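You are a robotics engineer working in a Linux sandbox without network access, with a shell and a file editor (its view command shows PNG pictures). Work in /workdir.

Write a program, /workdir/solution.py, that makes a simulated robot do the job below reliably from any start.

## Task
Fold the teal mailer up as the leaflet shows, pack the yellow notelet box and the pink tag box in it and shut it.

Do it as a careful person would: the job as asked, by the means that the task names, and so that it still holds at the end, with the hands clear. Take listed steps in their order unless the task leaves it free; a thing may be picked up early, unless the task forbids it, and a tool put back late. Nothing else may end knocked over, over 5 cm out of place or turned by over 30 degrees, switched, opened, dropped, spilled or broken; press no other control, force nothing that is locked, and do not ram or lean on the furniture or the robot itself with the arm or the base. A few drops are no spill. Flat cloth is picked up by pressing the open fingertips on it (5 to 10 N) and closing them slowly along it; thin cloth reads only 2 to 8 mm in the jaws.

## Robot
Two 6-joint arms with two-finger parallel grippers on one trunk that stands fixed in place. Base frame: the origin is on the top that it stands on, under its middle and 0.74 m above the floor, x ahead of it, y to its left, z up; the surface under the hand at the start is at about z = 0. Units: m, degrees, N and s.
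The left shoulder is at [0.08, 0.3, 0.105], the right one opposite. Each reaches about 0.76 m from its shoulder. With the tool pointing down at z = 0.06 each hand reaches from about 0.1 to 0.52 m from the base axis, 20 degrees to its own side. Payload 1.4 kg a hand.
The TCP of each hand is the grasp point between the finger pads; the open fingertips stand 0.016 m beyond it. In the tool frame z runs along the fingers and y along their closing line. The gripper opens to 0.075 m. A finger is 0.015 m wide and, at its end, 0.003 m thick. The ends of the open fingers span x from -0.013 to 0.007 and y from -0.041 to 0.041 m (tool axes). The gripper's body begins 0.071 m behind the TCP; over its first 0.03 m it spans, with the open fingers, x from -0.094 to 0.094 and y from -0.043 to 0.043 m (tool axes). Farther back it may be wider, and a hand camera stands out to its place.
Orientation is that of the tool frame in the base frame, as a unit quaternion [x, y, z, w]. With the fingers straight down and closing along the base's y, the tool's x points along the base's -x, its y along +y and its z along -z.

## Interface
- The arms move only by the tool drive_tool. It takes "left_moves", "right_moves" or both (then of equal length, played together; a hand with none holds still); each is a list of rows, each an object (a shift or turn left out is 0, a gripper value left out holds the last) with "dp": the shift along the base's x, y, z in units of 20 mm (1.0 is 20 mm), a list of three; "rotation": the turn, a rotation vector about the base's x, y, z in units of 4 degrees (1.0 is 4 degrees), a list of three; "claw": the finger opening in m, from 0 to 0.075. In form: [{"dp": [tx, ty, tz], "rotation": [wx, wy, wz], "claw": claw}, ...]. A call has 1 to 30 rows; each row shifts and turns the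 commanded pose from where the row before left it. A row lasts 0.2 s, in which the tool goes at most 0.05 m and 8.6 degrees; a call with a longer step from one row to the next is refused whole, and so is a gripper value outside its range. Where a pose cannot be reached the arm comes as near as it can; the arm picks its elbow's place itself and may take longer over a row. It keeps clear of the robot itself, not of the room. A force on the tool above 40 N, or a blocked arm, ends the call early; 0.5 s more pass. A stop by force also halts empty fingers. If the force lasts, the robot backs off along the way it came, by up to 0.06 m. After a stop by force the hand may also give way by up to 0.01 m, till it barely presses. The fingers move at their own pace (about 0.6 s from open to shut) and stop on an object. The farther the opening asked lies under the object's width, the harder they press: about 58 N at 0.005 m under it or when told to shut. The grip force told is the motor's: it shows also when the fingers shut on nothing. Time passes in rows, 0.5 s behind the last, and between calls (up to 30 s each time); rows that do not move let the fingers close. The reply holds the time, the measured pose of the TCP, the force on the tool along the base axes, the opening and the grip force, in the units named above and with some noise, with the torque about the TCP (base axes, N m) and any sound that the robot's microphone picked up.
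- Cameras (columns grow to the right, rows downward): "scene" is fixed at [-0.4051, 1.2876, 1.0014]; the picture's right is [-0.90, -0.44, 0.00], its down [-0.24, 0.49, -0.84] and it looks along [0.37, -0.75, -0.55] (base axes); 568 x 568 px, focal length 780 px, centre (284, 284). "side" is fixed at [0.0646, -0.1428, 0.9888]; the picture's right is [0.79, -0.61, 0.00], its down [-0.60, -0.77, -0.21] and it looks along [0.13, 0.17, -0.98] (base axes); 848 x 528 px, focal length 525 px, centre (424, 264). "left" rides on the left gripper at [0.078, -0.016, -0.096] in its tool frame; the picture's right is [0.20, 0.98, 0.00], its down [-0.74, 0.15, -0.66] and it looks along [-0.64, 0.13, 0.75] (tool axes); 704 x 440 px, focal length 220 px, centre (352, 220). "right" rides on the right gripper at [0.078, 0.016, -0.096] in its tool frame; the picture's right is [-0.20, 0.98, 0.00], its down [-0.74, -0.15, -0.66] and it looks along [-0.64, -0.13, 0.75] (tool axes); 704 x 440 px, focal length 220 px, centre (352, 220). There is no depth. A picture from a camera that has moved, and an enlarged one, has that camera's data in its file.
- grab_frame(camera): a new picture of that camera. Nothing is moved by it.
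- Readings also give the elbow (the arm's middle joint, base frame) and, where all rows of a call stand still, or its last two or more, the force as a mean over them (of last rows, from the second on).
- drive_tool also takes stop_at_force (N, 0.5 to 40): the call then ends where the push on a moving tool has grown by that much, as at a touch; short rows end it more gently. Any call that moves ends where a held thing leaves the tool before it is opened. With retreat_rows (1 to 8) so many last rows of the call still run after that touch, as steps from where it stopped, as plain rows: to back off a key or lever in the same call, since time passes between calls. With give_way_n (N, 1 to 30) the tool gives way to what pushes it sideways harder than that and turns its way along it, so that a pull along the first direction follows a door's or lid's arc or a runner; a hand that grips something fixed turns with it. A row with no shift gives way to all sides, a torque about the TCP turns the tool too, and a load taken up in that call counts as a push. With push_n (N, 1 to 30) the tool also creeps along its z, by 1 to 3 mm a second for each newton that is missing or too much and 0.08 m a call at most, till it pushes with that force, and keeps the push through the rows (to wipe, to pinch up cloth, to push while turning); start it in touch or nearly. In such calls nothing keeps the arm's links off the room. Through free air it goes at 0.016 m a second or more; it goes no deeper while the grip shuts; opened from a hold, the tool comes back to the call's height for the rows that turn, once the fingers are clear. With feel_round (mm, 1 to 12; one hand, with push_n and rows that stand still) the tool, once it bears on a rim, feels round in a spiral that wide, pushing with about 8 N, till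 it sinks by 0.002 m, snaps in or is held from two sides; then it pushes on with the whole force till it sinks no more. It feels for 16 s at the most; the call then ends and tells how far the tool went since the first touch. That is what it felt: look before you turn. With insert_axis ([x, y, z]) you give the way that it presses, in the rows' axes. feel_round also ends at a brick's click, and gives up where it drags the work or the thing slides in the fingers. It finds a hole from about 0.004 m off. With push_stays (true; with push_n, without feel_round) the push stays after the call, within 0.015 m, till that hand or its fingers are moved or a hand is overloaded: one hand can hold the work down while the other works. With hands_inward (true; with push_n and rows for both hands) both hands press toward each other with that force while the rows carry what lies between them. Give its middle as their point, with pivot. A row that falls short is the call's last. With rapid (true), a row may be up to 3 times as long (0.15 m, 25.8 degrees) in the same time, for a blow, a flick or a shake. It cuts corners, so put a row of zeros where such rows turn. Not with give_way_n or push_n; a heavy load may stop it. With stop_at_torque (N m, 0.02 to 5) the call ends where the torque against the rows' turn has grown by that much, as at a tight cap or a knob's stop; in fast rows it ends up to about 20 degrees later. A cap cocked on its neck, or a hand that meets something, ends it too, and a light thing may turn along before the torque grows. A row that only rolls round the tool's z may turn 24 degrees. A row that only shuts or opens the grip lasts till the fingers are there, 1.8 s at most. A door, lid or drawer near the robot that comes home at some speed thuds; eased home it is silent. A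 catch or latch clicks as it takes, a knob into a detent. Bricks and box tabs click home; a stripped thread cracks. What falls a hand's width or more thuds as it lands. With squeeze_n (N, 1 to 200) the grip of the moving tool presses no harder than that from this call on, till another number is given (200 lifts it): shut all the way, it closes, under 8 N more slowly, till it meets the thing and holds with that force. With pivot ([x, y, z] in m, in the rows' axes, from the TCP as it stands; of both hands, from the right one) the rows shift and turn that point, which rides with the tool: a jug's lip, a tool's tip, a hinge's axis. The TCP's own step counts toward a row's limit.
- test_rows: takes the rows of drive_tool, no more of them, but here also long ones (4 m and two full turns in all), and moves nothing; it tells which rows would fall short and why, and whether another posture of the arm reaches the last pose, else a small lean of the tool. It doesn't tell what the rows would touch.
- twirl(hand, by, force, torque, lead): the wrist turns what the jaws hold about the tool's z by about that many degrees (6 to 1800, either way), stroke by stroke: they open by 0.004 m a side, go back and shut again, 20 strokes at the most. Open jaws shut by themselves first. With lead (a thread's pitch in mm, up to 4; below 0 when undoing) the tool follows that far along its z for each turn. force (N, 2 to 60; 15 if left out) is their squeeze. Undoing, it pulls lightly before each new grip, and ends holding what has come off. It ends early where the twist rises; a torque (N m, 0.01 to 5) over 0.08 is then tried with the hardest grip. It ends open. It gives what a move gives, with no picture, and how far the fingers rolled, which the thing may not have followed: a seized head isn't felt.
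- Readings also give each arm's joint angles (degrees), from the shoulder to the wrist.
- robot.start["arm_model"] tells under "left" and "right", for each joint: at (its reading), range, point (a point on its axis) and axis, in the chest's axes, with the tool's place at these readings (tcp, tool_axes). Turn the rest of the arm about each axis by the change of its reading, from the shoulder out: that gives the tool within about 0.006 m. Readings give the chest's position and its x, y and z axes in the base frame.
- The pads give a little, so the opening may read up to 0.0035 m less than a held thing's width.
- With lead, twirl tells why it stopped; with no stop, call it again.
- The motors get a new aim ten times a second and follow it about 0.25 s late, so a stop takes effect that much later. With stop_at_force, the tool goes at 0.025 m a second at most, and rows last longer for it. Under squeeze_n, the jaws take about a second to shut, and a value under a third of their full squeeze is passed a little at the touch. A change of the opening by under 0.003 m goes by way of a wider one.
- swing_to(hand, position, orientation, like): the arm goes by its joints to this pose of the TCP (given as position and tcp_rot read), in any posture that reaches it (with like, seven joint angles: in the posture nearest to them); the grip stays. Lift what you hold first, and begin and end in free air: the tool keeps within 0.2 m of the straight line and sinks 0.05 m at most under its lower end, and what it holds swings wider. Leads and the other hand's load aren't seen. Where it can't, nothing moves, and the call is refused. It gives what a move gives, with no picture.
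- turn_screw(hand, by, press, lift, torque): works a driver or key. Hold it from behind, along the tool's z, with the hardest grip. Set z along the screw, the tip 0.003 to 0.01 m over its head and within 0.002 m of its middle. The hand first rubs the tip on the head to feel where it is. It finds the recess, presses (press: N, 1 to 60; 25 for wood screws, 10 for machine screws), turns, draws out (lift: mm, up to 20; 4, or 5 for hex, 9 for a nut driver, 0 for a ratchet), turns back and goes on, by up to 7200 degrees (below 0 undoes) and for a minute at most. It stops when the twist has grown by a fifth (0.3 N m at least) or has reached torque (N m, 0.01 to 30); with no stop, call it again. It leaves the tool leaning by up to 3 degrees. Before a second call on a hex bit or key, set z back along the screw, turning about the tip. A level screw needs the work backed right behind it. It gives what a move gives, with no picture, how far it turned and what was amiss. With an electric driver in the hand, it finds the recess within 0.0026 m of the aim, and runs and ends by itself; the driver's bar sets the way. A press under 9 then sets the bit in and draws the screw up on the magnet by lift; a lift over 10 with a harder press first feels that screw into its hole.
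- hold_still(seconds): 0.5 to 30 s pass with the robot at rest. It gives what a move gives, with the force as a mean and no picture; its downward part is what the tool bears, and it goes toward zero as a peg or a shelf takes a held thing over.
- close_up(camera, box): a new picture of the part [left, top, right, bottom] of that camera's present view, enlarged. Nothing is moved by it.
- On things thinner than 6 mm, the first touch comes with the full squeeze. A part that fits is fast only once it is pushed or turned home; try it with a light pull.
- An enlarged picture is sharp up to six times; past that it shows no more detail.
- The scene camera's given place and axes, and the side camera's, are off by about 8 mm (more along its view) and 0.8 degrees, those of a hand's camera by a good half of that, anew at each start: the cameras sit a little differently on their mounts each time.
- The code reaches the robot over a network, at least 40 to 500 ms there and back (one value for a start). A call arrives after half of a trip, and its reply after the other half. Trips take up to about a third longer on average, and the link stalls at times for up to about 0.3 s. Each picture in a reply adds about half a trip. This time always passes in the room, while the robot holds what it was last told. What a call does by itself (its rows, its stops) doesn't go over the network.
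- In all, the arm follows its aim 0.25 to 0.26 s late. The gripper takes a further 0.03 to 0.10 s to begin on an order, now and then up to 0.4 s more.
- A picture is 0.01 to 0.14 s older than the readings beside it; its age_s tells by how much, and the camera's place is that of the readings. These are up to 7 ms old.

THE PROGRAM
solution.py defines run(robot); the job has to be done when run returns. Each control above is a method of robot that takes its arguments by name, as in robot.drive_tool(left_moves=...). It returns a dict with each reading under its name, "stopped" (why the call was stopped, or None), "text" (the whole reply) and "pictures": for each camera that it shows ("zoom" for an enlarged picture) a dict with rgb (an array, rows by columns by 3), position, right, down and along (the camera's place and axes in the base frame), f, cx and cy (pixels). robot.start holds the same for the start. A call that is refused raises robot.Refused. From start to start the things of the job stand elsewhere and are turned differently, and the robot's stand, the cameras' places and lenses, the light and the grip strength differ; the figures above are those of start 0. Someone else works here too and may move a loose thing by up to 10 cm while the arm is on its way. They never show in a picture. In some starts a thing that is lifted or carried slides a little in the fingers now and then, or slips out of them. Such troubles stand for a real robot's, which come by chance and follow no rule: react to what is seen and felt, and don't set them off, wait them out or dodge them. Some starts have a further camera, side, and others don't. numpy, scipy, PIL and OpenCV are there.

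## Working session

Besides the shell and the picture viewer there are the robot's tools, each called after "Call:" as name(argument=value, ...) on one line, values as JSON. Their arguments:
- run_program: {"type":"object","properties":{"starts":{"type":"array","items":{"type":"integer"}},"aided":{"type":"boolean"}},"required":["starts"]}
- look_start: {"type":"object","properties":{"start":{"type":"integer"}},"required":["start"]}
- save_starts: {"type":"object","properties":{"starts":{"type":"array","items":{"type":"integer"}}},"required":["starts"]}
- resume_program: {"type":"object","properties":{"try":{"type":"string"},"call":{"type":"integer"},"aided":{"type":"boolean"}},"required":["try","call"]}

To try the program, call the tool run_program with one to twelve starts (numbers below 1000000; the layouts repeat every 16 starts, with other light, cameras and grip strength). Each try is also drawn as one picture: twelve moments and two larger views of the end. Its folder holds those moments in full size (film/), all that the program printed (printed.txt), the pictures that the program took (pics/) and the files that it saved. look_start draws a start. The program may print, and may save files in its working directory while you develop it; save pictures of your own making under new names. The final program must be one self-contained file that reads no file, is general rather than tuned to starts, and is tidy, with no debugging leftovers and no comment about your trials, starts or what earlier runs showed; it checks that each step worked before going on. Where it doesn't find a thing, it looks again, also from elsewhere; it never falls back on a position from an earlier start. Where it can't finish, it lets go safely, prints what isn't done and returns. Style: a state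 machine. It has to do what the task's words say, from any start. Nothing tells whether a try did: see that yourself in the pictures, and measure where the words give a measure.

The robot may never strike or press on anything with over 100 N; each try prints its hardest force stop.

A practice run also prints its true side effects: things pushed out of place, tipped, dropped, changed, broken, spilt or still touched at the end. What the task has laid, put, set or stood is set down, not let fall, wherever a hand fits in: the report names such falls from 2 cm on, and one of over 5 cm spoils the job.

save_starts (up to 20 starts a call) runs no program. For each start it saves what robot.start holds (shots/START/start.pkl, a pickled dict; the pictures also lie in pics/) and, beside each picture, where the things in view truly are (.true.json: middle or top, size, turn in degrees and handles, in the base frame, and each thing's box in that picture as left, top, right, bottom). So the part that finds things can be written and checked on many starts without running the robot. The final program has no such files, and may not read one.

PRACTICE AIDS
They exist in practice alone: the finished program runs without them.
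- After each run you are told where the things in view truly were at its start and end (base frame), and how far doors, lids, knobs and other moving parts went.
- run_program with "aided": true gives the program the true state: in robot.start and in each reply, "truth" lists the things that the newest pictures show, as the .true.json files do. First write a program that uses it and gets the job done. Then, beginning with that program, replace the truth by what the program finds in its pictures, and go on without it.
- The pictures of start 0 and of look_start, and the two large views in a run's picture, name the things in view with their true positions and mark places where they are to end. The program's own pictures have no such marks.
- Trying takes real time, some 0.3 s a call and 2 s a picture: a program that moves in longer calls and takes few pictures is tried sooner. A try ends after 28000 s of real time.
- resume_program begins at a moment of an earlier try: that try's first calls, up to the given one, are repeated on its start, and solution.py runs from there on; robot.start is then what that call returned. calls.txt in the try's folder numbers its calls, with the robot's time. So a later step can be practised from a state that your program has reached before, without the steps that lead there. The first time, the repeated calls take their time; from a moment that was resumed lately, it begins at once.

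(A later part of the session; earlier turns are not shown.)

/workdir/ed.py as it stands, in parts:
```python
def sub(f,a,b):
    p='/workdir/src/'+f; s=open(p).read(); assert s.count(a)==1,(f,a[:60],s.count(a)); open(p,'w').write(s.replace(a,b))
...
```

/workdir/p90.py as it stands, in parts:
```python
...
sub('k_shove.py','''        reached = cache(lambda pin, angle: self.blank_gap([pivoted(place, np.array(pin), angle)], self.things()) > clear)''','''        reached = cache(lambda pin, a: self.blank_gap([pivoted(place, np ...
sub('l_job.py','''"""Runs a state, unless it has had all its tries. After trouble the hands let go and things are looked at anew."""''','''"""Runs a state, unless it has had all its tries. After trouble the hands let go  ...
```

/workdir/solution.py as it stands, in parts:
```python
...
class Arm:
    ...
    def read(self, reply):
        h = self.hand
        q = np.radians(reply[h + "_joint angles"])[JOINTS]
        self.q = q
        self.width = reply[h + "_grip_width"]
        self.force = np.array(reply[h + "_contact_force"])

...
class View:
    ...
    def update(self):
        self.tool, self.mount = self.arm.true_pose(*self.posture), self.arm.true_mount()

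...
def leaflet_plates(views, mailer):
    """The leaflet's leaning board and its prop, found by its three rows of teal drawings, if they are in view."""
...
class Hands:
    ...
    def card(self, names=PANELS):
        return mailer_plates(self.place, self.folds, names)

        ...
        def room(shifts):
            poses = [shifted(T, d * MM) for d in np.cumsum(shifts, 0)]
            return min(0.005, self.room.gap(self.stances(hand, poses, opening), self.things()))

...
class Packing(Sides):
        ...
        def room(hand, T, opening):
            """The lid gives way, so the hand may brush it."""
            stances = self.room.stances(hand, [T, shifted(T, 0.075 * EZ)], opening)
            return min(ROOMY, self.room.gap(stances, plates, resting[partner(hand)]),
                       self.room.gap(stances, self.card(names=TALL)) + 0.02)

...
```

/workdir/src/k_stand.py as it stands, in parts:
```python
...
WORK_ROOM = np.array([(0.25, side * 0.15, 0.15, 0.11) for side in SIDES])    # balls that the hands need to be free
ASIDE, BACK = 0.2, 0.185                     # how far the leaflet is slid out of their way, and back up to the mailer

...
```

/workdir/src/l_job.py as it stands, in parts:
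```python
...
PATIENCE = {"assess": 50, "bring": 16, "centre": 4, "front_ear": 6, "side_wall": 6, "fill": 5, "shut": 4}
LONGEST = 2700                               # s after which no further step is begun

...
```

```bash
cd /workdir; cat runs/089_*/log.txt; grep -n "==" runs/084_start122/log.txt | cut -c1-60 | tr '\n' ';'; tail -25 runs/084_start122/log.txt | cut -c1-140
```

```text
0s == make_room 
3s gap 0.004
26s leaflet [510.  90.] 6 by 0.200 left [-1, 45, -1] room 0.020
41s pinched 0.0031 t-40,473,249
46s slid 0.0027 t160,484,248
58s == survey 
58s == put_back 
58s leaflet [708.90437907 110.90569265] 6 by -0.185 left [-1, 45, -1] room 0.020
66s pinched 0.003 t160,479,244
71s slid 0.003 t-21,477,247
0s == make_room 
3s gap -0.048
31s leaflet [520. 100.] 6 by 0.200 left [-1, 45, -1] room 0.020
47s pinched 0.0031 t-35,487,249
52s slid 0.0027 t164,498,248
66s == survey 
66s == put_back 
66s leaflet [718.90437907 120.90569265] 6 by -0.185 left [-1, 45, -1] room 0.020
76s pinched 0.0028 t164,496,245
81s slid 0.0028 t-16,490,248
1:0s == survey ;4:110s == clear {'leaf': [0.49, 0.145, -0.209], 'yell': [0.2;10:180s == bring ;18:241s == bring ;28:314s == bring ;38:382s == bring ;48:450s == bring ;58:504s == bring ;68:552s == bring ;69:552s == settle {'leaf': [0.49, 0.145, -0.209], 'pink': [0;71:629s == first_ear ;79:696s == walls ;90:803s == walls ;99:861s == front_wall ;104:924s == front_ear ;110:990s == front_ear ;115:1043s == front_ear ;122:1135s == side_wall ;133:1207s == side_wall ;144:1279s == fill {'leaf': [0.49, 0.145, -0.209], 'pink': [0;154:1336s == fill {'leaf': [0.49, 0.145, -0.209], 'pink': [0;170:1788s == fill {'leaf': [0.49, 0.145, -0.209], 'pink': [0;186:2227s == fill {'leaf': [0.49, 0.145, -0.209], 'pink': [0;1879s nudged t143,357,-7
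1928s room to nudge right to [0.613, -0.155] force 4
1950s nudged t144,359,-6
1998s room to nudge right to [0.611, -0.155] force 4
2020s nudged t142,357,-6
2067s room to nudge right to [0.614, -0.156] force 4
2089s nudged t143,361,-7
2137s room to nudge right to [0.611, -0.155] force 4
2159s nudged t144,359,-7
2227s fit 503/659 []
2227s LOOK fw87 bw83 lfe90 lbe90 low90 lwt87 liw92 rfe90 rbe90 row90 rwt87 riw92
2227s at 245,-17,-89
2227s == fill {'leaf': [0.49, 0.145, -0.209], 'pink': [0.699, -0.133, 2.199]}
2227s room to nudge right to [0.612, -0.156] force 4
2248s nudged t145,358,-7
2296s room to nudge right to [0.612, -0.155] force 4
2319s nudged t143,359,-6
2367s room to nudge right to [0.609, -0.156] force 4
2390s nudged t145,355,-6
2438s room to nudge right to [0.611, -0.155] force 4
2460s nudged t144,359,-6
2508s room to nudge right to [0.612, -0.156] force 4
2530s nudged t145,360,-6
2579s room to nudge right to [0.609, -0.155] force 4
2600s nudged t144,355,-6
```

```bash
cd /workdir && python - <<'E'
from ed import *
sub('l_job.py','LONGEST = 2700 ','LONGEST = 2400 ')
sub('k_stand.py','ASIDE, BACK = 0.2, 0.185                     #','ASIDE, BACK = 0.2, 0.19                      #')
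E
python build.py && python lint.py solution.py | grep -v "unused local"; grep -n "self.note\|# dev\|truth\|pickle\|open(" solution.py; sed -n '/^# -* the leaflet/,/^# -* the job/p' solution.py; sed -n '/def make_room/,/def choose_place/p;/def put_back/,$p' solution.py; cp solution.py sol_090.py
```

```text
2583 lines; longest 120
# ---------------------------------------------------------------- the leaflet

WORK_ROOM = np.array([(0.25, side * 0.15, 0.15, 0.11) for side in SIDES])    # balls that the hands need to be free
ASIDE, BACK = 0.2, 0.19                      # how far the leaflet is slid out of their way, and back up to the mailer


def work_gap(plates):
    return min([np.inf] + [plate_gap(WORK_ROOM, *plate) for plate in plates.values()])


class Leaflet(Shoving):
    """Slides the leaflet along its foot, pinched at its top edge."""

    def find_leaflet(self):
        """The fixed cameras place it roughly. If it is near, the hand that faces it measures its place."""
        rough = leaflet_plates([self.view(camera) for camera in self.samples if camera not in HANDS], [])
        if work_gap(rough) < 0.075:
            self.room.plates.update(rough)
            hand = max(HANDS, key=lambda hand: self.body.arms[hand].foot @ rough["leaflet"][0][:3, 2])
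            with suppress(Trouble):
                views = self.find_blank([hand])
                self.room.plates.update(leaflet_plates(views, self.card()))

    def slide_leaflet(self, distance):
        """Slides it away from the work place by a distance (m). Returns its plates."""
        board = self.room.plates["leaflet"][0]
        way = distance * np.sign((board[:3, 3] - WORK_PLACE[:3, 3]) @ board[:3, 0]) * board[:3, 0]
        moved = {name: (shifted(plate[0], way), *plate[1:])
                 for name, plate in self.room.plates.items() if name not in BOXES}

        def grip(end, slant, flip):
            return board @ pose((end * 0.155, 0.29, 0), facing(turn(EZ, -end * slant) @ -EY, flip * EX))

        def room(option):
            hand, T = option[0], grip(*option[1:])
            return min(ROOMY, *(self.room.gap(self.room.stances(hand, [G @ pose(-0.05 * EZ), G], WIDE), plates)
                                for G, plates in ((T, self.things()), (shifted(T, way), moved.values()))))

        def check():
            if self.body.arms[hand].width < 0.001:
                raise Trouble(f"the {hand} hand does not hold the leaflet")

        (hand, *numbers), spare = best_of(list(product(HANDS, ENDS, (45, 35, 55, 20, 0), (1, -1))), room)
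        if spare < 0.003:
            raise Trouble("the hands have no room to take the leaflet")
        taken, put = (inverse(self.place) @ shifted(grip(*numbers), d) for d in (0 * way, way))
        self.travel(hand, taken @ pose(-0.05 * EZ), WIDE)
        self.slide(hand, taken, speed=0.01, still=1)
        self.trace(hand, [taken] * 8, np.linspace(WIDE, 0, 8), still=2)
        check()
        self.slide(hand, shifted(taken, 0.003 * EZ), shifted(put, 0.003 * EZ), put, speed=0.01, still=1)
        check()
        self.room.plates.update(moved)
        self.withdraw(hand, -60 * put[:3, 2], claw=WIDE)
        return moved


# ---------------------------------------------------------------- the job
    def make_room(self):
        """Slides the leaflet aside if it stands where the hands have to work."""
        for hand, arm in self.body.arms.items():
            self.body.swing(hand, perch(arm, *SURVEY[0]))
        self.find_leaflet()
        if work_gap(self.room.plates) < 0.02:
            self.aside = self.slide_leaflet(ASIDE)
            self.free_hands()
        return self.survey

    def survey(self):
        views = self.find_blank()
        self.room.plates.update(leaflet_plates(views, self.card()))
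        self.find_boxes(BOXES, views)
        views += self.look_round([], carry(self.place, (0, 0.03, 0)))
        self.calibrate(views, self.place)
        self.room.plates.update(leaflet_plates(views, self.card()))
        self.find_boxes(BOXES, views)
        self.choose_place()
        return self.clear

    def choose_place(self):
    def put_back(self):
        """Slides the leaflet back if it was set aside."""
        if self.aside:
            self.room.plates.update(self.aside)
            if self.tries["put_back"] > 1:
                self.room.plates.update(leaflet_plates(self.look_round(SURVEY), self.card()))
            self.slide_leaflet(-BACK)
            self.aside = {}
        return None


def run(robot):
    Job(robot).work()
```

```bash
cd /workdir && python - <<'E'
s=open('src/l_job.py').read()
a='self.room.plates.update(leaflet_plates(views, self.card()))'
assert s.count(a)==2
open('src/l_job.py','w').write(s.replace(a,'self.room.plates.update(self.aside or leaflet_plates(views, self.card()))'))
E
python build.py && python lint.py solution.py | grep -v "unused local"; cp solution.py sol_090.py
```

```text
2583 lines; longest 120
```

Call:
run_program(starts=[140,141,142,143,144,145,146,147,148,149,150,154])

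```text
start 140: the program ran to its end; ended at 1385 s after 407 calls; force stops 1, the hardest at 40 N; side effects: none; picture: runs/090_start140/film.png
truly, at the start (base frame, m): teal mailer middle [0.152, -0.011, 0.002], turned -121.0 degrees; yellow notelet box middle [0.228, 0.32, 0.009], turned -1.0 degrees; teal mailer inside top [0.155, -0.013, 0.003], turned -121.0 degrees; pink tag box middle [0.298, -0.29, 0.009], turned -112.0 degrees; teal mailer tuck flap middle [0.366, -0.139, 0.002], turned to -0.0 degrees (shut 90.0, open 0.0); teal mailer right lid wing middle [0.248, -0.183, 0.002], turned to 0.0 degrees (shut 90.0, open 0.0); teal mailer left inner wall middle [0.244, 0.145, 0.002], turned to 0.0 degrees (shut 90.0, open 0.0); teal mailer lid middle [0.297, -0.098, 0.002], turned to -0.0 degrees (shut 90.0, open 0.0); teal mailer left wall top middle [0.228, 0.118, 0.002], turned to 0.0 degrees (shut 90.0, open 0.0); mailer leaflet middle [0.563, -0.043, 0.133], turned -78.0 degrees; teal mailer left outer wall middle [0.212, 0.09, 0.002], turned to -0.0 degrees (shut 90.0, open 0.0); teal mailer right back ear middle [0.168, -0.149, 0.002], turned to 0.0 degrees (shut 90.0, open 0.0); teal mailer left back ear middle [0.28, 0.04, 0.002], turned to 0.0 degrees (shut 90.0, open 0.0); teal mailer left lid wing middle [0.348, -0.014, 0.002], turned to 0.0 degrees (shut 90.0, open 0.0); teal mailer back wall middle [0.225, -0.055, 0.002], turned to -0.0 degrees (shut 90.0, open 0.0); teal mailer left front ear middle [0.135, 0.126, 0.002], turned to -0.0 degrees (shut 90.0, open 0.0)
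truly, at the end (base frame, m): teal mailer middle [0.263, 0.018, 0.002], turned -80.0 degrees; yellow notelet box middle [0.228, 0.32, 0.009], turned -1.0 degrees; teal mailer inside top [0.267, 0.019, 0.003], turned -80.0 degrees; pink tag box middle [0.298, -0.29, 0.009], turned -112.0 degrees; teal mailer left inner wall middle [0.23, 0.196, 0.002], turned to -0.0 degrees (shut 90.0, open 0.0); teal mailer right inner wall middle [0.289, -0.121, 0.041], turned to 1.2 degrees (shut 90.0, open 0.0); teal mailer left lid wing middle [0.386, 0.14, 0.076], turned to 0.0 degrees (shut 90.0, open 0.0); teal mailer left wall top middle [0.236, 0.165, 0.002], turned to 0.0 degrees (shut 90.0, open 0.0); teal mailer left back ear middle [0.308, 0.115, 0.038], turned to 84.4 degrees (shut 90.0, open 0.0); teal mailer right wall top middle [0.29, -0.125, 0.01], turned to 92.6 degrees (shut 90.0, open 0.0); teal mailer left outer wall middle [0.242, 0.133, 0.002], turned to 0.2 degrees (shut 90.0, open 0.0); teal mailer right front ear middle [0.223, -0.101, 0.029], turned to 11.1 degrees (shut 90.0, open 0.0); teal mailer left front ear middle [0.207, 0.093, 0.036], turned to 92.3 degrees (shut 90.0, open 0.0); teal mailer right outer wall middle [0.285, -0.098, 0.004], turned to 4.9 degrees (shut 90.0, open 0.0); teal mailer right back ear middle [0.339, -0.052, 0.038], turned to 96.8 degrees (shut 90.0, open 0.0); teal mailer right lid wing middle [0.422, -0.053, 0.076], turned to 0.1 degrees (shut 90.0, open 0.0)
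truly, parts that move: teal mailer tuck flap turns from 90 (shut) to 0 (open) degrees: -0 at the start, -0 to -0 on the way, -0 at the end; teal mailer right lid wing turns from 90 (shut) to 0 (open) degrees: 0 at the start, 0 to 0.1 on the way, 0.1 at the end; teal mailer left inner wall turns from 90 (shut) to 0 (open) degrees: 0 at the start, 0 to 0 on the way, -0 at the end; teal mailer lid turns from 90 (shut) to 0 (open) degrees: -0 at the start, -0.2 to 0.2 on the way, 0.1 at the end; teal mailer left wall top turns from 90 (shut) to 0 (open) degrees: 0 at the start, 0 to 0 on the way, 0 at the end; teal mailer left outer wall turns from 90 (shut) to 0 (open) degrees: -0 at the start, -0 to 8.8 on the way, 0.2 at the end; teal mailer right back ear turns from 90 (shut) to 0 (open) degrees: 0 at the start, 0 to 172 on the way, 96.8 at the end; teal mailer left back ear turns from 90 (shut) to 0 (open) degrees: 0 at the start, 0 to 172 on the way, 84.4 at the end
front_ear: stopped in row 19 (left hand): the force on the tool passed its limit at 40 N (the readings are from after the stop); the commanded pose is now the measured one
side_wall: the right strip did not roll over the ears
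assess: the mailer cannot be made out
search: the mailer cannot be made out
search: the mailer cannot be made out
search: the mailer cannot be made out
Not done: the back wall is not folded; the left outer wall is not folded; the right outer wall is not folded; the yellow notelet box is not packed; the pink tag box is not packed; the lid is not shut.

start 141: the program ran to its end; ended at 1930 s after 664 calls; force stops 0; side effects: none; picture: runs/090_start141/film.png
truly, at the start (base frame, m): teal mailer middle [0.186, 0.159, 0.002], turned 88.0 degrees; yellow notelet box middle [0.274, -0.077, 0.009], turned 145.0 degrees; teal mailer inside top [0.182, 0.159, 0.003], turned 88.0 degrees; pink tag box middle [0.003, 0.496, 0.009], turned 97.0 degrees; teal mailer right front ear middle [0.273, 0.267, 0.002], turned to -0.0 degrees (shut 90.0, open 0.0); teal mailer front wall middle [0.271, 0.157, 0.002], turned to 0.0 degrees (shut 90.0, open 0.0); teal mailer right wall top middle [0.19, 0.309, 0.002], turned to 0.0 degrees (shut 90.0, open 0.0); teal mailer right outer wall middle [0.189, 0.277, 0.002], turned to -0.0 degrees (shut 90.0, open 0.0); teal mailer right inner wall middle [0.191, 0.341, 0.002], turned to 0.0 degrees (shut 90.0, open 0.0); teal mailer left front ear middle [0.267, 0.047, 0.002], turned to -0.0 degrees (shut 90.0, open 0.0); teal mailer right back ear middle [0.105, 0.271, 0.002], turned to 0.0 degrees (shut 90.0, open 0.0); teal mailer back wall middle [0.101, 0.162, 0.002], turned to -0.0 degrees (shut 90.0, open 0.0); teal mailer left outer wall middle [0.183, 0.042, 0.002], turned to -0.0 degrees (shut 90.0, open 0.0); teal mailer left inner wall middle [0.181, -0.022, 0.002], turned to 0.0 degrees (shut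 90.0, open 0.0); teal mailer left wall top middle [0.182, 0.009, 0.002], turned to 0.0 degrees (shut 90.0, open 0.0); star ornament middle [0.187, 0.38, -0.19], turned 90.0 degrees
truly, at the end (base frame, m): teal mailer middle [0.258, 0.002, 0.002], turned -82.0 degrees; yellow notelet box middle [0.257, 0.001, 0.012], turned -83.0 degrees; teal mailer inside top [0.262, 0.003, 0.003], turned -82.0 degrees; pink tag box middle [0.258, 0.0, 0.029], turned -83.0 degrees; teal mailer left wall top middle [0.246, 0.087, 0.06], turned to 88.2 degrees (shut 90.0, open 0.0); teal mailer right wall top middle [0.27, -0.082, 0.06], turned to 87.1 degrees (shut 90.0, open 0.0); teal mailer left outer wall middle [0.246, 0.09, 0.031], turned to 89.5 degrees (shut 90.0, open 0.0); teal mailer left back ear middle [0.278, 0.091, 0.03], turned to 89.5 degrees (shut 90.0, open 0.0); teal mailer left inner wall middle [0.247, 0.083, 0.031], turned to 91.1 degrees (shut 90.0, open 0.0); teal mailer right outer wall middle [0.27, -0.086, 0.031], turned to 89.5 degrees (shut 90.0, open 0.0); teal mailer right front ear middle [0.239, -0.086, 0.029], turned to 89.5 degrees (shut 90.0, open 0.0); teal mailer left lid wing middle [0.25, 0.074, 0.037], turned to 103.2 degrees (shut 90.0, open 0.0); teal mailer left front ear middle [0.216, 0.082, 0.029], turned to 89.5 degrees (shut 90.0, open 0.0); teal mailer right inner wall middle [0.269, -0.078, 0.031], turned to 92.2 degrees (shut 90.0, open 0.0); teal mailer right lid wing middle [0.27, -0.069, 0.037], turned to 103.1 degrees (shut 90.0, open 0.0); teal mailer right back ear middle [0.302, -0.078, 0.03], turned to 89.5 degrees (shut 90.0, open 0.0)
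truly, parts that move: teal mailer right front ear turns from 90 (shut) to 0 (open) degrees: -0 at the start, -27.9 to 163.2 on the way, 89.5 at the end; teal mailer front wall turns from 90 (shut) to 0 (open) degrees: 0 at the start, 0 to 147 on the way, 91.3 at the end; teal mailer right wall top turns from 90 (shut) to 0 (open) degrees: 0 at the start, 0 to 98.3 on the way, 87.1 at the end; teal mailer right outer wall turns from 90 (shut) to 0 (open) degrees: -0 at the start, -0 to 90.5 on the way, 89.5 at the end; teal mailer right inner wall turns from 90 (shut) to 0 (open) degrees: 0 at the start, 0 to 110.7 on the way, 92.2 at the end; teal mailer left front ear turns from 90 (shut) to 0 (open) degrees: -0 at the start, -27.9 to 167 on the way, 89.5 at the end; teal mailer right back ear turns from 90 (shut) to 0 (open) degrees: 0 at the start, 0 to 172 on the way, 89.5 at the end; teal mailer back wall turns from 90 (shut) to 0 (open) degrees: -0 at the start, -0 to 89.3 on the way, 89.3 at the end
the left hand lost its grip
The mailer is folded, packed and shut.

start 142: the program ran to its end; ended at 1665 s after 540 calls; force stops 0; side effects: none; picture: runs/090_start142/film.png
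truly, at the start (base frame, m): teal mailer middle [0.238, 0.17, 0.002], turned 84.0 degrees; yellow notelet box middle [0.013, -0.121, 0.009], turned 91.0 degrees; teal mailer inside top [0.234, 0.17, 0.003], turned 84.0 degrees; pink tag box middle [0.14, 0.435, 0.009], turned 119.0 degrees; teal mailer left inner wall middle [0.218, -0.011, 0.002], turned to 0.0 degrees (shut 90.0, open 0.0); teal mailer left front ear middle [0.31, 0.051, 0.002], turned to -0.0 degrees (shut 90.0, open 0.0); teal mailer right inner wall middle [0.258, 0.35, 0.002], turned to 0.0 degrees (shut 90.0, open 0.0); teal mailer left wall top middle [0.222, 0.021, 0.002], turned to 0.0 degrees (shut 90.0, open 0.0); teal mailer right lid wing middle [0.08, 0.286, 0.002], turned to 0.0 degrees (shut 90.0, open 0.0); teal mailer right back ear middle [0.167, 0.288, 0.002], turned to 0.0 degrees (shut 90.0, open 0.0); teal mailer right wall top middle [0.255, 0.318, 0.002], turned to 0.0 degrees (shut 90.0, open 0.0); teal mailer left outer wall middle [0.225, 0.053, 0.002], turned to -0.0 degrees (shut 90.0, open 0.0); teal mailer right outer wall middle [0.251, 0.286, 0.002], turned to -0.0 degrees (shut 90.0, open 0.0)
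truly, at the end (base frame, m): teal mailer middle [0.286, 0.014, 0.002], turned -82.0 degrees; yellow notelet box middle [0.286, 0.006, 0.012], turned 98.0 degrees; teal mailer inside top [0.29, 0.014, 0.003], turned -82.0 degrees; pink tag box middle [0.283, 0.016, 0.029], turned -82.0 degrees; teal mailer left wall top middle [0.274, 0.098, 0.06], turned to 87.7 degrees (shut 90.0, open 0.0); teal mailer left outer wall middle [0.273, 0.101, 0.031], turned to 89.5 degrees (shut 90.0, open 0.0); teal mailer left back ear middle [0.305, 0.103, 0.03], turned to 89.5 degrees (shut 90.0, open 0.0); teal mailer left inner wall middle [0.274, 0.094, 0.031], turned to 91.6 degrees (shut 90.0, open 0.0); teal mailer left front ear middle [0.243, 0.094, 0.029], turned to 89.5 degrees (shut 90.0, open 0.0); teal mailer left lid wing middle [0.278, 0.086, 0.037], turned to 103.1 degrees (shut 90.0, open 0.0); teal mailer right wall top middle [0.299, -0.07, 0.06], turned to 84.5 degrees (shut 90.0, open 0.0); teal mailer right front ear middle [0.268, -0.075, 0.029], turned to 89.5 degrees (shut 90.0, open 0.0); teal mailer right outer wall middle [0.299, -0.074, 0.031], turned to 89.5 degrees (shut 90.0, open 0.0); teal mailer right inner wall middle [0.298, -0.067, 0.032], turned to 94.7 degrees (shut 90.0, open 0.0); teal mailer right lid wing middle [0.299, -0.057, 0.037], turned to 103.0 degrees (shut 90.0, open 0.0); teal mailer right back ear middle [0.33, -0.066, 0.03], turned to 89.5 degrees (shut 90.0, open 0.0)
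truly, parts that move: teal mailer left inner wall turns from 90 (shut) to 0 (open) degrees: 0 at the start, -1.7 to 111.5 on the way, 91.6 at the end; teal mailer left front ear turns from 90 (shut) to 0 (open) degrees: -0 at the start, -33.2 to 164.1 on the way, 89.5 at the end; teal mailer right inner wall turns from 90 (shut) to 0 (open) degrees: 0 at the start, 0 to 110.7 on the way, 94.7 at the end; teal mailer left wall top turns from 90 (shut) to 0 (open) degrees: 0 at the start, -1.3 to 89.8 on the way, 87.7 at the end; teal mailer right lid wing turns from 90 (shut) to 0 (open) degrees: 0 at the start, 0 to 172 on the way, 103 at the end; teal mailer right back ear turns from 90 (shut) to 0 (open) degrees: 0 at the start, 0 to 172 on the way, 89.5 at the end; teal mailer right wall top turns from 90 (shut) to 0 (open) degrees: 0 at the start, 0 to 97.6 on the way, 84.5 at the end; teal mailer left outer wall turns from 90 (shut) to 0 (open) degrees: -0 at the start, -0 to 90.6 on the way, 89.5 at the end
the left hand finds no table there
The mailer is folded, packed and shut.

start 143: the program ran to its end; ended at 1295 s after 478 calls; force stops 0; side effects: none; picture: runs/090_start143/film.png
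truly, at the start (base frame, m): teal mailer middle [0.217, 0.009, 0.002], turned 87.0 degrees; yellow notelet box middle [0.201, -0.343, 0.009], turned 94.0 degrees; teal mailer inside top [0.213, 0.009, 0.003], turned 87.0 degrees; pink tag box middle [0.238, 0.41, 0.009], turned -61.0 degrees; teal mailer left front ear middle [0.295, -0.105, 0.002], turned to -0.0 degrees (shut 90.0, open 0.0); teal mailer left inner wall middle [0.207, -0.172, 0.002], turned to 0.0 degrees (shut 90.0, open 0.0); teal mailer left wall top middle [0.209, -0.14, 0.002], turned to 0.0 degrees (shut 90.0, open 0.0); teal mailer left outer wall middle [0.21, -0.108, 0.002], turned to -0.0 degrees (shut 90.0, open 0.0); teal mailer right inner wall middle [0.228, 0.191, 0.002], turned to 0.0 degrees (shut 90.0, open 0.0); wood letter h middle [0.287, -0.26, -0.19], turned 90.0 degrees; teal mailer front wall middle [0.302, 0.004, 0.002], turned to 0.0 degrees (shut 90.0, open 0.0); teal mailer right wall top middle [0.226, 0.159, 0.002], turned to 0.0 degrees (shut 90.0, open 0.0); wood letter i middle [0.287, -0.19, -0.19], turned 90.0 degrees; star ornament middle [0.287, 0.3, -0.19], turned 90.0 degrees; teal mailer left back ear middle [0.127, -0.096, 0.002], turned to 0.0 degrees (shut 90.0, open 0.0); second type tray middle [0.195, 0.3, -0.202], turned 90.0 degrees
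truly, at the end (base frame, m): teal mailer middle [0.262, 0.015, 0.002], turned -84.0 degrees; yellow notelet box middle [0.267, 0.014, 0.012], turned -86.0 degrees; teal mailer inside top [0.266, 0.015, 0.003], turned -84.0 degrees; pink tag box middle [0.266, 0.014, 0.029], turned -84.0 degrees; teal mailer left wall top middle [0.253, 0.099, 0.06], turned to 88.8 degrees (shut 90.0, open 0.0); teal mailer left outer wall middle [0.252, 0.103, 0.031], turned to 89.5 degrees (shut 90.0, open 0.0); teal mailer left back ear middle [0.285, 0.103, 0.03], turned to 89.5 degrees (shut 90.0, open 0.0); teal mailer left inner wall middle [0.253, 0.095, 0.031], turned to 90.5 degrees (shut 90.0, open 0.0); teal mailer right wall top middle [0.271, -0.07, 0.06], turned to 88.2 degrees (shut 90.0, open 0.0); teal mailer left lid wing middle [0.256, 0.086, 0.037], turned to 103.2 degrees (shut 90.0, open 0.0); teal mailer left front ear middle [0.222, 0.096, 0.029], turned to 89.5 degrees (shut 90.0, open 0.0); teal mailer right outer wall middle [0.272, -0.074, 0.031], turned to 89.5 degrees (shut 90.0, open 0.0); teal mailer right front ear middle [0.24, -0.073, 0.029], turned to 89.5 degrees (shut 90.0, open 0.0); teal mailer right inner wall middle [0.271, -0.066, 0.031], turned to 91.1 degrees (shut 90.0, open 0.0); teal mailer right back ear middle [0.303, -0.067, 0.03], turned to 89.5 degrees (shut 90.0, open 0.0); teal mailer right lid wing middle [0.272, -0.057, 0.037], turned to 103.2 degrees (shut 90.0, open 0.0)
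truly, parts that move: teal mailer left front ear turns from 90 (shut) to 0 (open) degrees: -0 at the start, -29.9 to 166.2 on the way, 89.5 at the end; teal mailer left inner wall turns from 90 (shut) to 0 (open) degrees: 0 at the start, 0 to 109.2 on the way, 90.5 at the end; teal mailer left wall top turns from 90 (shut) to 0 (open) degrees: 0 at the start, -0.1 to 91.3 on the way, 88.8 at the end; teal mailer left outer wall turns from 90 (shut) to 0 (open) degrees: -0 at the start, -0 to 90.5 on the way, 89.5 at the end; teal mailer right inner wall turns from 90 (shut) to 0 (open) degrees: 0 at the start, 0 to 109 on the way, 91.1 at the end; teal mailer front wall turns from 90 (shut) to 0 (open) degrees: 0 at the start, 0 to 147.4 on the way, 91.3 at the end; teal mailer right wall top turns from 90 (shut) to 0 (open) degrees: 0 at the start, -0.1 to 98 on the way, 88.2 at the end; teal mailer left back ear turns from 90 (shut) to 0 (open) degrees: 0 at the start, 0 to 172 on the way, 89.5 at the end
The mailer is folded, packed and shut.

start 144: the program ran to its end; ended at 1205 s after 452 calls; force stops 0; side effects: none; picture: runs/090_start144/film.png
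truly, at the start (base frame, m): teal mailer middle [0.135, 0.119, 0.002], turned -82.0 degrees; yellow notelet box middle [0.249, 0.361, 0.009], turned -37.0 degrees; teal mailer inside top [0.139, 0.12, 0.003], turned -82.0 degrees; pink tag box middle [0.207, -0.167, 0.009], turned -45.0 degrees; teal mailer left lid wing middle [0.291, 0.239, 0.002], turned to 0.0 degrees (shut 90.0, open 0.0); teal mailer tuck flap middle [0.382, 0.152, 0.002], turned to -0.0 degrees (shut 90.0, open 0.0); teal mailer lid middle [0.303, 0.141, 0.002], turned to -0.0 degrees (shut 90.0, open 0.0); teal mailer left back ear middle [0.204, 0.239, 0.002], turned to 0.0 degrees (shut 90.0, open 0.0); mailer leaflet middle [0.577, 0.103, 0.133], turned -78.0 degrees; teal mailer back wall middle [0.22, 0.13, 0.002], turned to -0.0 degrees (shut 90.0, open 0.0); teal mailer right lid wing middle [0.317, 0.044, 0.002], turned to 0.0 degrees (shut 90.0, open 0.0); teal mailer left wall top middle [0.115, 0.268, 0.002], turned to 0.0 degrees (shut 90.0, open 0.0); teal mailer left outer wall middle [0.119, 0.236, 0.002], turned to -0.0 degrees (shut 90.0, open 0.0); teal mailer left inner wall middle [0.111, 0.299, 0.002], turned to 0.0 degrees (shut 90.0, open 0.0); teal mailer right back ear middle [0.233, 0.021, 0.002], turned to 0.0 degrees (shut 90.0, open 0.0); teal mailer right inner wall middle [0.159, -0.061, 0.002], turned to 0.0 degrees (shut 90.0, open 0.0)
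truly, at the end (base frame, m): teal mailer middle [0.254, 0.012, 0.002], turned -88.0 degrees; yellow notelet box middle [0.252, 0.013, 0.012], turned -87.0 degrees; teal mailer inside top [0.258, 0.012, 0.003], turned -88.0 degrees; pink tag box middle [0.255, 0.01, 0.029], turned 92.0 degrees; teal mailer left wall top middle [0.251, 0.097, 0.06], turned to 87.8 degrees (shut 90.0, open 0.0); teal mailer left outer wall middle [0.251, 0.1, 0.031], turned to 89.5 degrees (shut 90.0, open 0.0); teal mailer right wall top middle [0.257, -0.073, 0.06], turned to 84.5 degrees (shut 90.0, open 0.0); teal mailer left back ear middle [0.283, 0.098, 0.03], turned to 89.5 degrees (shut 90.0, open 0.0); teal mailer left inner wall middle [0.251, 0.093, 0.031], turned to 91.5 degrees (shut 90.0, open 0.0); teal mailer left front ear middle [0.22, 0.096, 0.029], turned to 89.5 degrees (shut 90.0, open 0.0); teal mailer left lid wing middle [0.254, 0.084, 0.037], turned to 103.1 degrees (shut 90.0, open 0.0); teal mailer right outer wall middle [0.257, -0.077, 0.031], turned to 89.5 degrees (shut 90.0, open 0.0); teal mailer right front ear middle [0.226, -0.074, 0.029], turned to 89.5 degrees (shut 90.0, open 0.0); teal mailer right inner wall middle [0.257, -0.069, 0.032], turned to 94.8 degrees (shut 90.0, open 0.0); teal mailer right back ear middle [0.289, -0.072, 0.03], turned to 89.5 degrees (shut 90.0, open 0.0); teal mailer right lid wing middle [0.259, -0.06, 0.037], turned to 103.0 degrees (shut 90.0, open 0.0)
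truly, parts that move: teal mailer left lid wing turns from 90 (shut) to 0 (open) degrees: 0 at the start, -0.1 to 172 on the way, 103.1 at the end; teal mailer tuck flap turns from 90 (shut) to 0 (open) degrees: -0 at the start, -0 to 115.9 on the way, 86.6 at the end; teal mailer lid turns from 90 (shut) to 0 (open) degrees: -0 at the start, -1.5 to 98.4 on the way, 92.9 at the end; teal mailer left back ear turns from 90 (shut) to 0 (open) degrees: 0 at the start, 0 to 172 on the way, 89.5 at the end; teal mailer back wall turns from 90 (shut) to 0 (open) degrees: -0 at the start, -0.1 to 89.2 on the way, 89.2 at the end; teal mailer right lid wing turns from 90 (shut) to 0 (open) degrees: 0 at the start, 0 to 172 on the way, 103 at the end; teal mailer left wall top turns from 90 (shut) to 0 (open) degrees: 0 at the start, 0 to 89.6 on the way, 87.8 at the end; teal mailer left outer wall turns from 90 (shut) to 0 (open) degrees: -0 at the start, -0 to 90.5 on the way, 89.5 at the end
The mailer is folded, packed and shut.

start 145: the program ran to its end; ended at 1222 s after 436 calls; force stops 1, the hardest at 40 N; side effects: none; picture: runs/090_start145/film.png
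truly, at the start (base frame, m): teal mailer middle [0.165, 0.098, 0.002], turned -58.0 degrees; yellow notelet box middle [0.267, 0.351, 0.009], turned 154.0 degrees; teal mailer inside top [0.168, 0.1, 0.003], turned -58.0 degrees; pink tag box middle [0.207, -0.182, 0.009], turned -28.0 degrees; teal mailer tuck flap middle [0.376, 0.231, 0.002], turned to -0.0 degrees (shut 90.0, open 0.0); teal mailer lid middle [0.308, 0.188, 0.002], turned to -0.0 degrees (shut 90.0, open 0.0); teal mailer left lid wing middle [0.257, 0.272, 0.002], turned to 0.0 degrees (shut 90.0, open 0.0); teal mailer right lid wing middle [0.361, 0.105, 0.002], turned to 0.0 degrees (shut 90.0, open 0.0); teal mailer back wall middle [0.237, 0.144, 0.002], turned to -0.0 degrees (shut 90.0, open 0.0); teal mailer left back ear middle [0.178, 0.236, 0.002], turned to 0.0 degrees (shut 90.0, open 0.0); mailer leaflet middle [0.549, 0.079, 0.133], turned -92.0 degrees; teal mailer right back ear middle [0.294, 0.05, 0.002], turned to 0.0 degrees (shut 90.0, open 0.0); teal mailer right inner wall middle [0.261, -0.056, 0.002], turned to 0.0 degrees (shut 90.0, open 0.0); teal mailer right wall top middle [0.244, -0.029, 0.002], turned to 0.0 degrees (shut 90.0, open 0.0); teal mailer left outer wall middle [0.102, 0.198, 0.002], turned to -0.0 degrees (shut 90.0, open 0.0); teal mailer left wall top middle [0.085, 0.225, 0.002], turned to 0.0 degrees (shut 90.0, open 0.0)
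truly, at the end (base frame, m): teal mailer middle [0.269, 0.014, 0.002], turned -78.0 degrees; yellow notelet box middle [0.257, 0.018, 0.012], turned 89.0 degrees; teal mailer inside top [0.273, 0.015, 0.003], turned -78.0 degrees; pink tag box middle [0.256, 0.021, 0.029], turned 87.0 degrees; teal mailer left wall top middle [0.252, 0.098, 0.06], turned to 89.3 degrees (shut 90.0, open 0.0); teal mailer left back ear middle [0.284, 0.104, 0.03], turned to 89.5 degrees (shut 90.0, open 0.0); teal mailer left outer wall middle [0.252, 0.101, 0.031], turned to 89.5 degrees (shut 90.0, open 0.0); teal mailer left inner wall middle [0.253, 0.094, 0.031], turned to 90.0 degrees (shut 90.0, open 0.0); teal mailer left lid wing middle [0.257, 0.085, 0.037], turned to 103.2 degrees (shut 90.0, open 0.0); teal mailer left front ear middle [0.222, 0.091, 0.029], turned to 89.5 degrees (shut 90.0, open 0.0); teal mailer right wall top middle [0.286, -0.069, 0.06], turned to 87.8 degrees (shut 90.0, open 0.0); teal mailer right outer wall middle [0.287, -0.073, 0.031], turned to 89.5 degrees (shut 90.0, open 0.0); teal mailer right inner wall middle [0.286, -0.066, 0.031], turned to 91.5 degrees (shut 90.0, open 0.0); teal mailer right lid wing middle [0.286, -0.056, 0.037], turned to 103.1 degrees (shut 90.0, open 0.0); teal mailer right back ear middle [0.318, -0.063, 0.03], turned to 89.5 degrees (shut 90.0, open 0.0); teal mailer lid middle [0.272, 0.015, 0.058], turned to 92.5 degrees (shut 90.0, open 0.0)
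truly, parts that move: teal mailer tuck flap turns from 90 (shut) to 0 (open) degrees: -0 at the start, -0 to 115.9 on the way, 87 at the end; teal mailer lid turns from 90 (shut) to 0 (open) degrees: -0 at the start, -1.2 to 98.3 on the way, 92.5 at the end; teal mailer left lid wing turns from 90 (shut) to 0 (open) degrees: 0 at the start, 0 to 172 on the way, 103.2 at the end; teal mailer right lid wing turns from 90 (shut) to 0 (open) degrees: 0 at the start, 0 to 172 on the way, 103.1 at the end; teal mailer back wall turns from 90 (shut) to 0 (open) degrees: -0 at the start, -0.2 to 89.2 on the way, 89.2 at the end; teal mailer left back ear turns from 90 (shut) to 0 (open) degrees: 0 at the start, 0 to 172 on the way, 89.5 at the end; teal mailer right back ear turns from 90 (shut) to 0 (open) degrees: 0 at the start, 0 to 172 on the way, 89.5 at the end; teal mailer right inner wall turns from 90 (shut) to 0 (open) degrees: 0 at the start, 0 to 110.4 on the way, 91.5 at the end
side_wall: stopped in row 2 (left hand): the force on the tool passed its limit at 40 N (the readings are from after the stop); the commanded pose is now the measured one
The mailer is folded, packed and shut.

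start 146: the program ran to its end; ended at 1220 s after 446 calls; force stops 0; side effects: none; picture: runs/090_start146/film.png
truly, at the start (base frame, m): teal mailer middle [0.175, 0.094, 0.002], turned -117.0 degrees; yellow notelet box middle [0.149, 0.425, 0.009], turned -166.0 degrees; teal mailer inside top [0.179, 0.092, 0.003], turned -117.0 degrees; pink tag box middle [0.243, -0.218, 0.009], turned -69.0 degrees; teal mailer right lid wing middle [0.282, -0.071, 0.002], turned to 0.0 degrees (shut 90.0, open 0.0); teal mailer tuck flap middle [0.397, -0.019, 0.002], turned to -0.0 degrees (shut 90.0, open 0.0); teal mailer lid middle [0.326, 0.017, 0.002], turned to -0.0 degrees (shut 90.0, open 0.0); teal mailer right back ear middle [0.2, -0.042, 0.002], turned to 0.0 degrees (shut 90.0, open 0.0); teal mailer back wall middle [0.251, 0.055, 0.002], turned to -0.0 degrees (shut 90.0, open 0.0); teal mailer right inner wall middle [0.092, -0.067, 0.002], turned to 0.0 degrees (shut 90.0, open 0.0); teal mailer right wall top middle [0.107, -0.039, 0.002], turned to 0.0 degrees (shut 90.0, open 0.0); teal mailer right outer wall middle [0.122, -0.01, 0.002], turned to -0.0 degrees (shut 90.0, open 0.0); teal mailer left lid wing middle [0.371, 0.104, 0.002], turned to 0.0 degrees (shut 90.0, open 0.0); teal mailer left front ear middle [0.15, 0.23, 0.002], turned to -0.0 degrees (shut 90.0, open 0.0)
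truly, at the end (base frame, m): teal mailer middle [0.263, 0.005, 0.002], turned -85.0 degrees; yellow notelet box middle [0.262, 0.003, 0.012], turned 97.0 degrees; teal mailer inside top [0.267, 0.005, 0.003], turned -85.0 degrees; pink tag box middle [0.263, 0.009, 0.029], turned 94.0 degrees; teal mailer right wall top middle [0.27, -0.08, 0.06], turned to 87.1 degrees (shut 90.0, open 0.0); teal mailer left wall top middle [0.255, 0.09, 0.06], turned to 89.7 degrees (shut 90.0, open 0.0); teal mailer right outer wall middle [0.27, -0.083, 0.031], turned to 89.5 degrees (shut 90.0, open 0.0); teal mailer left outer wall middle [0.255, 0.093, 0.031], turned to 89.5 degrees (shut 90.0, open 0.0); teal mailer right front ear middle [0.239, -0.083, 0.029], turned to 89.5 degrees (shut 90.0, open 0.0); teal mailer left back ear middle [0.287, 0.092, 0.03], turned to 89.5 degrees (shut 90.0, open 0.0); teal mailer right inner wall middle [0.27, -0.076, 0.031], turned to 92.1 degrees (shut 90.0, open 0.0); teal mailer left inner wall middle [0.256, 0.086, 0.031], turned to 89.6 degrees (shut 90.0, open 0.0); teal mailer left front ear middle [0.225, 0.087, 0.029], turned to 89.5 degrees (shut 90.0, open 0.0); teal mailer right back ear middle [0.302, -0.077, 0.03], turned to 89.5 degrees (shut 90.0, open 0.0); teal mailer left lid wing middle [0.259, 0.077, 0.037], turned to 103.2 degrees (shut 90.0, open 0.0); teal mailer right lid wing middle [0.271, -0.067, 0.037], turned to 103.2 degrees (shut 90.0, open 0.0)
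truly, parts that move: teal mailer right lid wing turns from 90 (shut) to 0 (open) degrees: 0 at the start, 0 to 172 on the way, 103.2 at the end; teal mailer tuck flap turns from 90 (shut) to 0 (open) degrees: -0 at the start, -0 to 115.8 on the way, 86.5 at the end; teal mailer lid turns from 90 (shut) to 0 (open) degrees: -0 at the start, -2.5 to 98.3 on the way, 92.9 at the end; teal mailer right back ear turns from 90 (shut) to 0 (open) degrees: 0 at the start, 0 to 172 on the way, 89.5 at the end; teal mailer back wall turns from 90 (shut) to 0 (open) degrees: -0 at the start, -0 to 89.2 on the way, 89.2 at the end; teal mailer right inner wall turns from 90 (shut) to 0 (open) degrees: 0 at the start, 0 to 111.2 on the way, 92.1 at the end; teal mailer right wall top turns from 90 (shut) to 0 (open) degrees: 0 at the start, 0 to 98.2 on the way, 87.1 at the end; teal mailer right outer wall turns from 90 (shut) to 0 (open) degrees: -0 at the start, -0 to 90 on the way, 89.5 at the end
The mailer is folded, packed and shut.

start 147: the program ran to its end; ended at 1336 s after 438 calls; force stops 0; side effects: none; picture: runs/090_start147/film.png
truly, at the start (base frame, m): teal mailer middle [0.145, -0.08, 0.002], turned -109.0 degrees; yellow notelet box middle [0.193, 0.229, 0.009], turned 116.0 degrees; teal mailer inside top [0.149, -0.081, 0.003], turned -109.0 degrees; pink tag box middle [0.248, -0.449, 0.009], turned 63.0 degrees; teal mailer left inner wall middle [0.205, 0.092, 0.002], turned to 0.0 degrees (shut 90.0, open 0.0); teal mailer left wall top middle [0.194, 0.062, 0.002], turned to 0.0 degrees (shut 90.0, open 0.0); teal mailer left back ear middle [0.261, -0.004, 0.002], turned to 0.0 degrees (shut 90.0, open 0.0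); teal mailer left outer wall middle [0.184, 0.031, 0.002], turned to -0.0 degrees (shut 90.0, open 0.0); teal mailer left lid wing middle [0.338, -0.043, 0.002], turned to 0.0 degrees (shut 90.0, open 0.0); mailer leaflet middle [0.546, -0.058, 0.133], turned -79.0 degrees; star ornament middle [0.113, -0.4, -0.19], turned -90.0 degrees; second type tray middle [0.205, -0.4, -0.202], turned -90.0 degrees; teal mailer left front ear middle [0.102, 0.052, 0.002], turned to -0.0 degrees (shut 90.0, open 0.0); teal mailer right inner wall middle [0.085, -0.251, 0.002], turned to 0.0 degrees (shut 90.0, open 0.0); teal mailer right lid wing middle [0.274, -0.229, 0.002], turned to 0.0 degrees (shut 90.0, open 0.0); teal mailer right back ear middle [0.189, -0.211, 0.002], turned to 0.0 degrees (shut 90.0, open 0.0)
truly, at the end (base frame, m): teal mailer middle [0.277, 0.011, 0.002], turned -86.0 degrees; yellow notelet box middle [0.277, 0.01, 0.012], turned 93.0 degrees; teal mailer left wall top middle [0.271, 0.096, 0.06], turned to 85.0 degrees (shut 90.0, open 0.0); teal mailer left outer wall middle [0.271, 0.099, 0.031], turned to 89.5 degrees (shut 90.0, open 0.0); teal mailer left back ear middle [0.303, 0.098, 0.03], turned to 89.5 degrees (shut 90.0, open 0.0); teal mailer left inner wall middle [0.272, 0.092, 0.032], turned to 94.3 degrees (shut 90.0, open 0.0); teal mailer left front ear middle [0.241, 0.094, 0.029], turned to 89.5 degrees (shut 90.0, open 0.0); teal mailer right wall top middle [0.283, -0.074, 0.06], turned to 81.7 degrees (shut 90.0, open 0.0); teal mailer left lid wing middle [0.274, 0.083, 0.037], turned to 103.2 degrees (shut 90.0, open 0.0); teal mailer right outer wall middle [0.283, -0.078, 0.031], turned to 89.6 degrees (shut 90.0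, open 0.0); teal mailer right front ear middle [0.252, -0.076, 0.029], turned to 89.5 degrees (shut 90.0, open 0.0); teal mailer right inner wall middle [0.283, -0.071, 0.032], turned to 97.5 degrees (shut 90.0, open 0.0); teal mailer right back ear middle [0.315, -0.072, 0.03], turned to 89.5 degrees (shut 90.0, open 0.0); teal mailer right lid wing middle [0.284, -0.061, 0.037], turned to 103.2 degrees (shut 90.0, open 0.0); teal mailer lid middle [0.279, 0.011, 0.057], turned to 92.9 degrees (shut 90.0, open 0.0); teal mailer back wall middle [0.334, 0.014, 0.031], turned to 89.2 degrees (shut 90.0, open 0.0)
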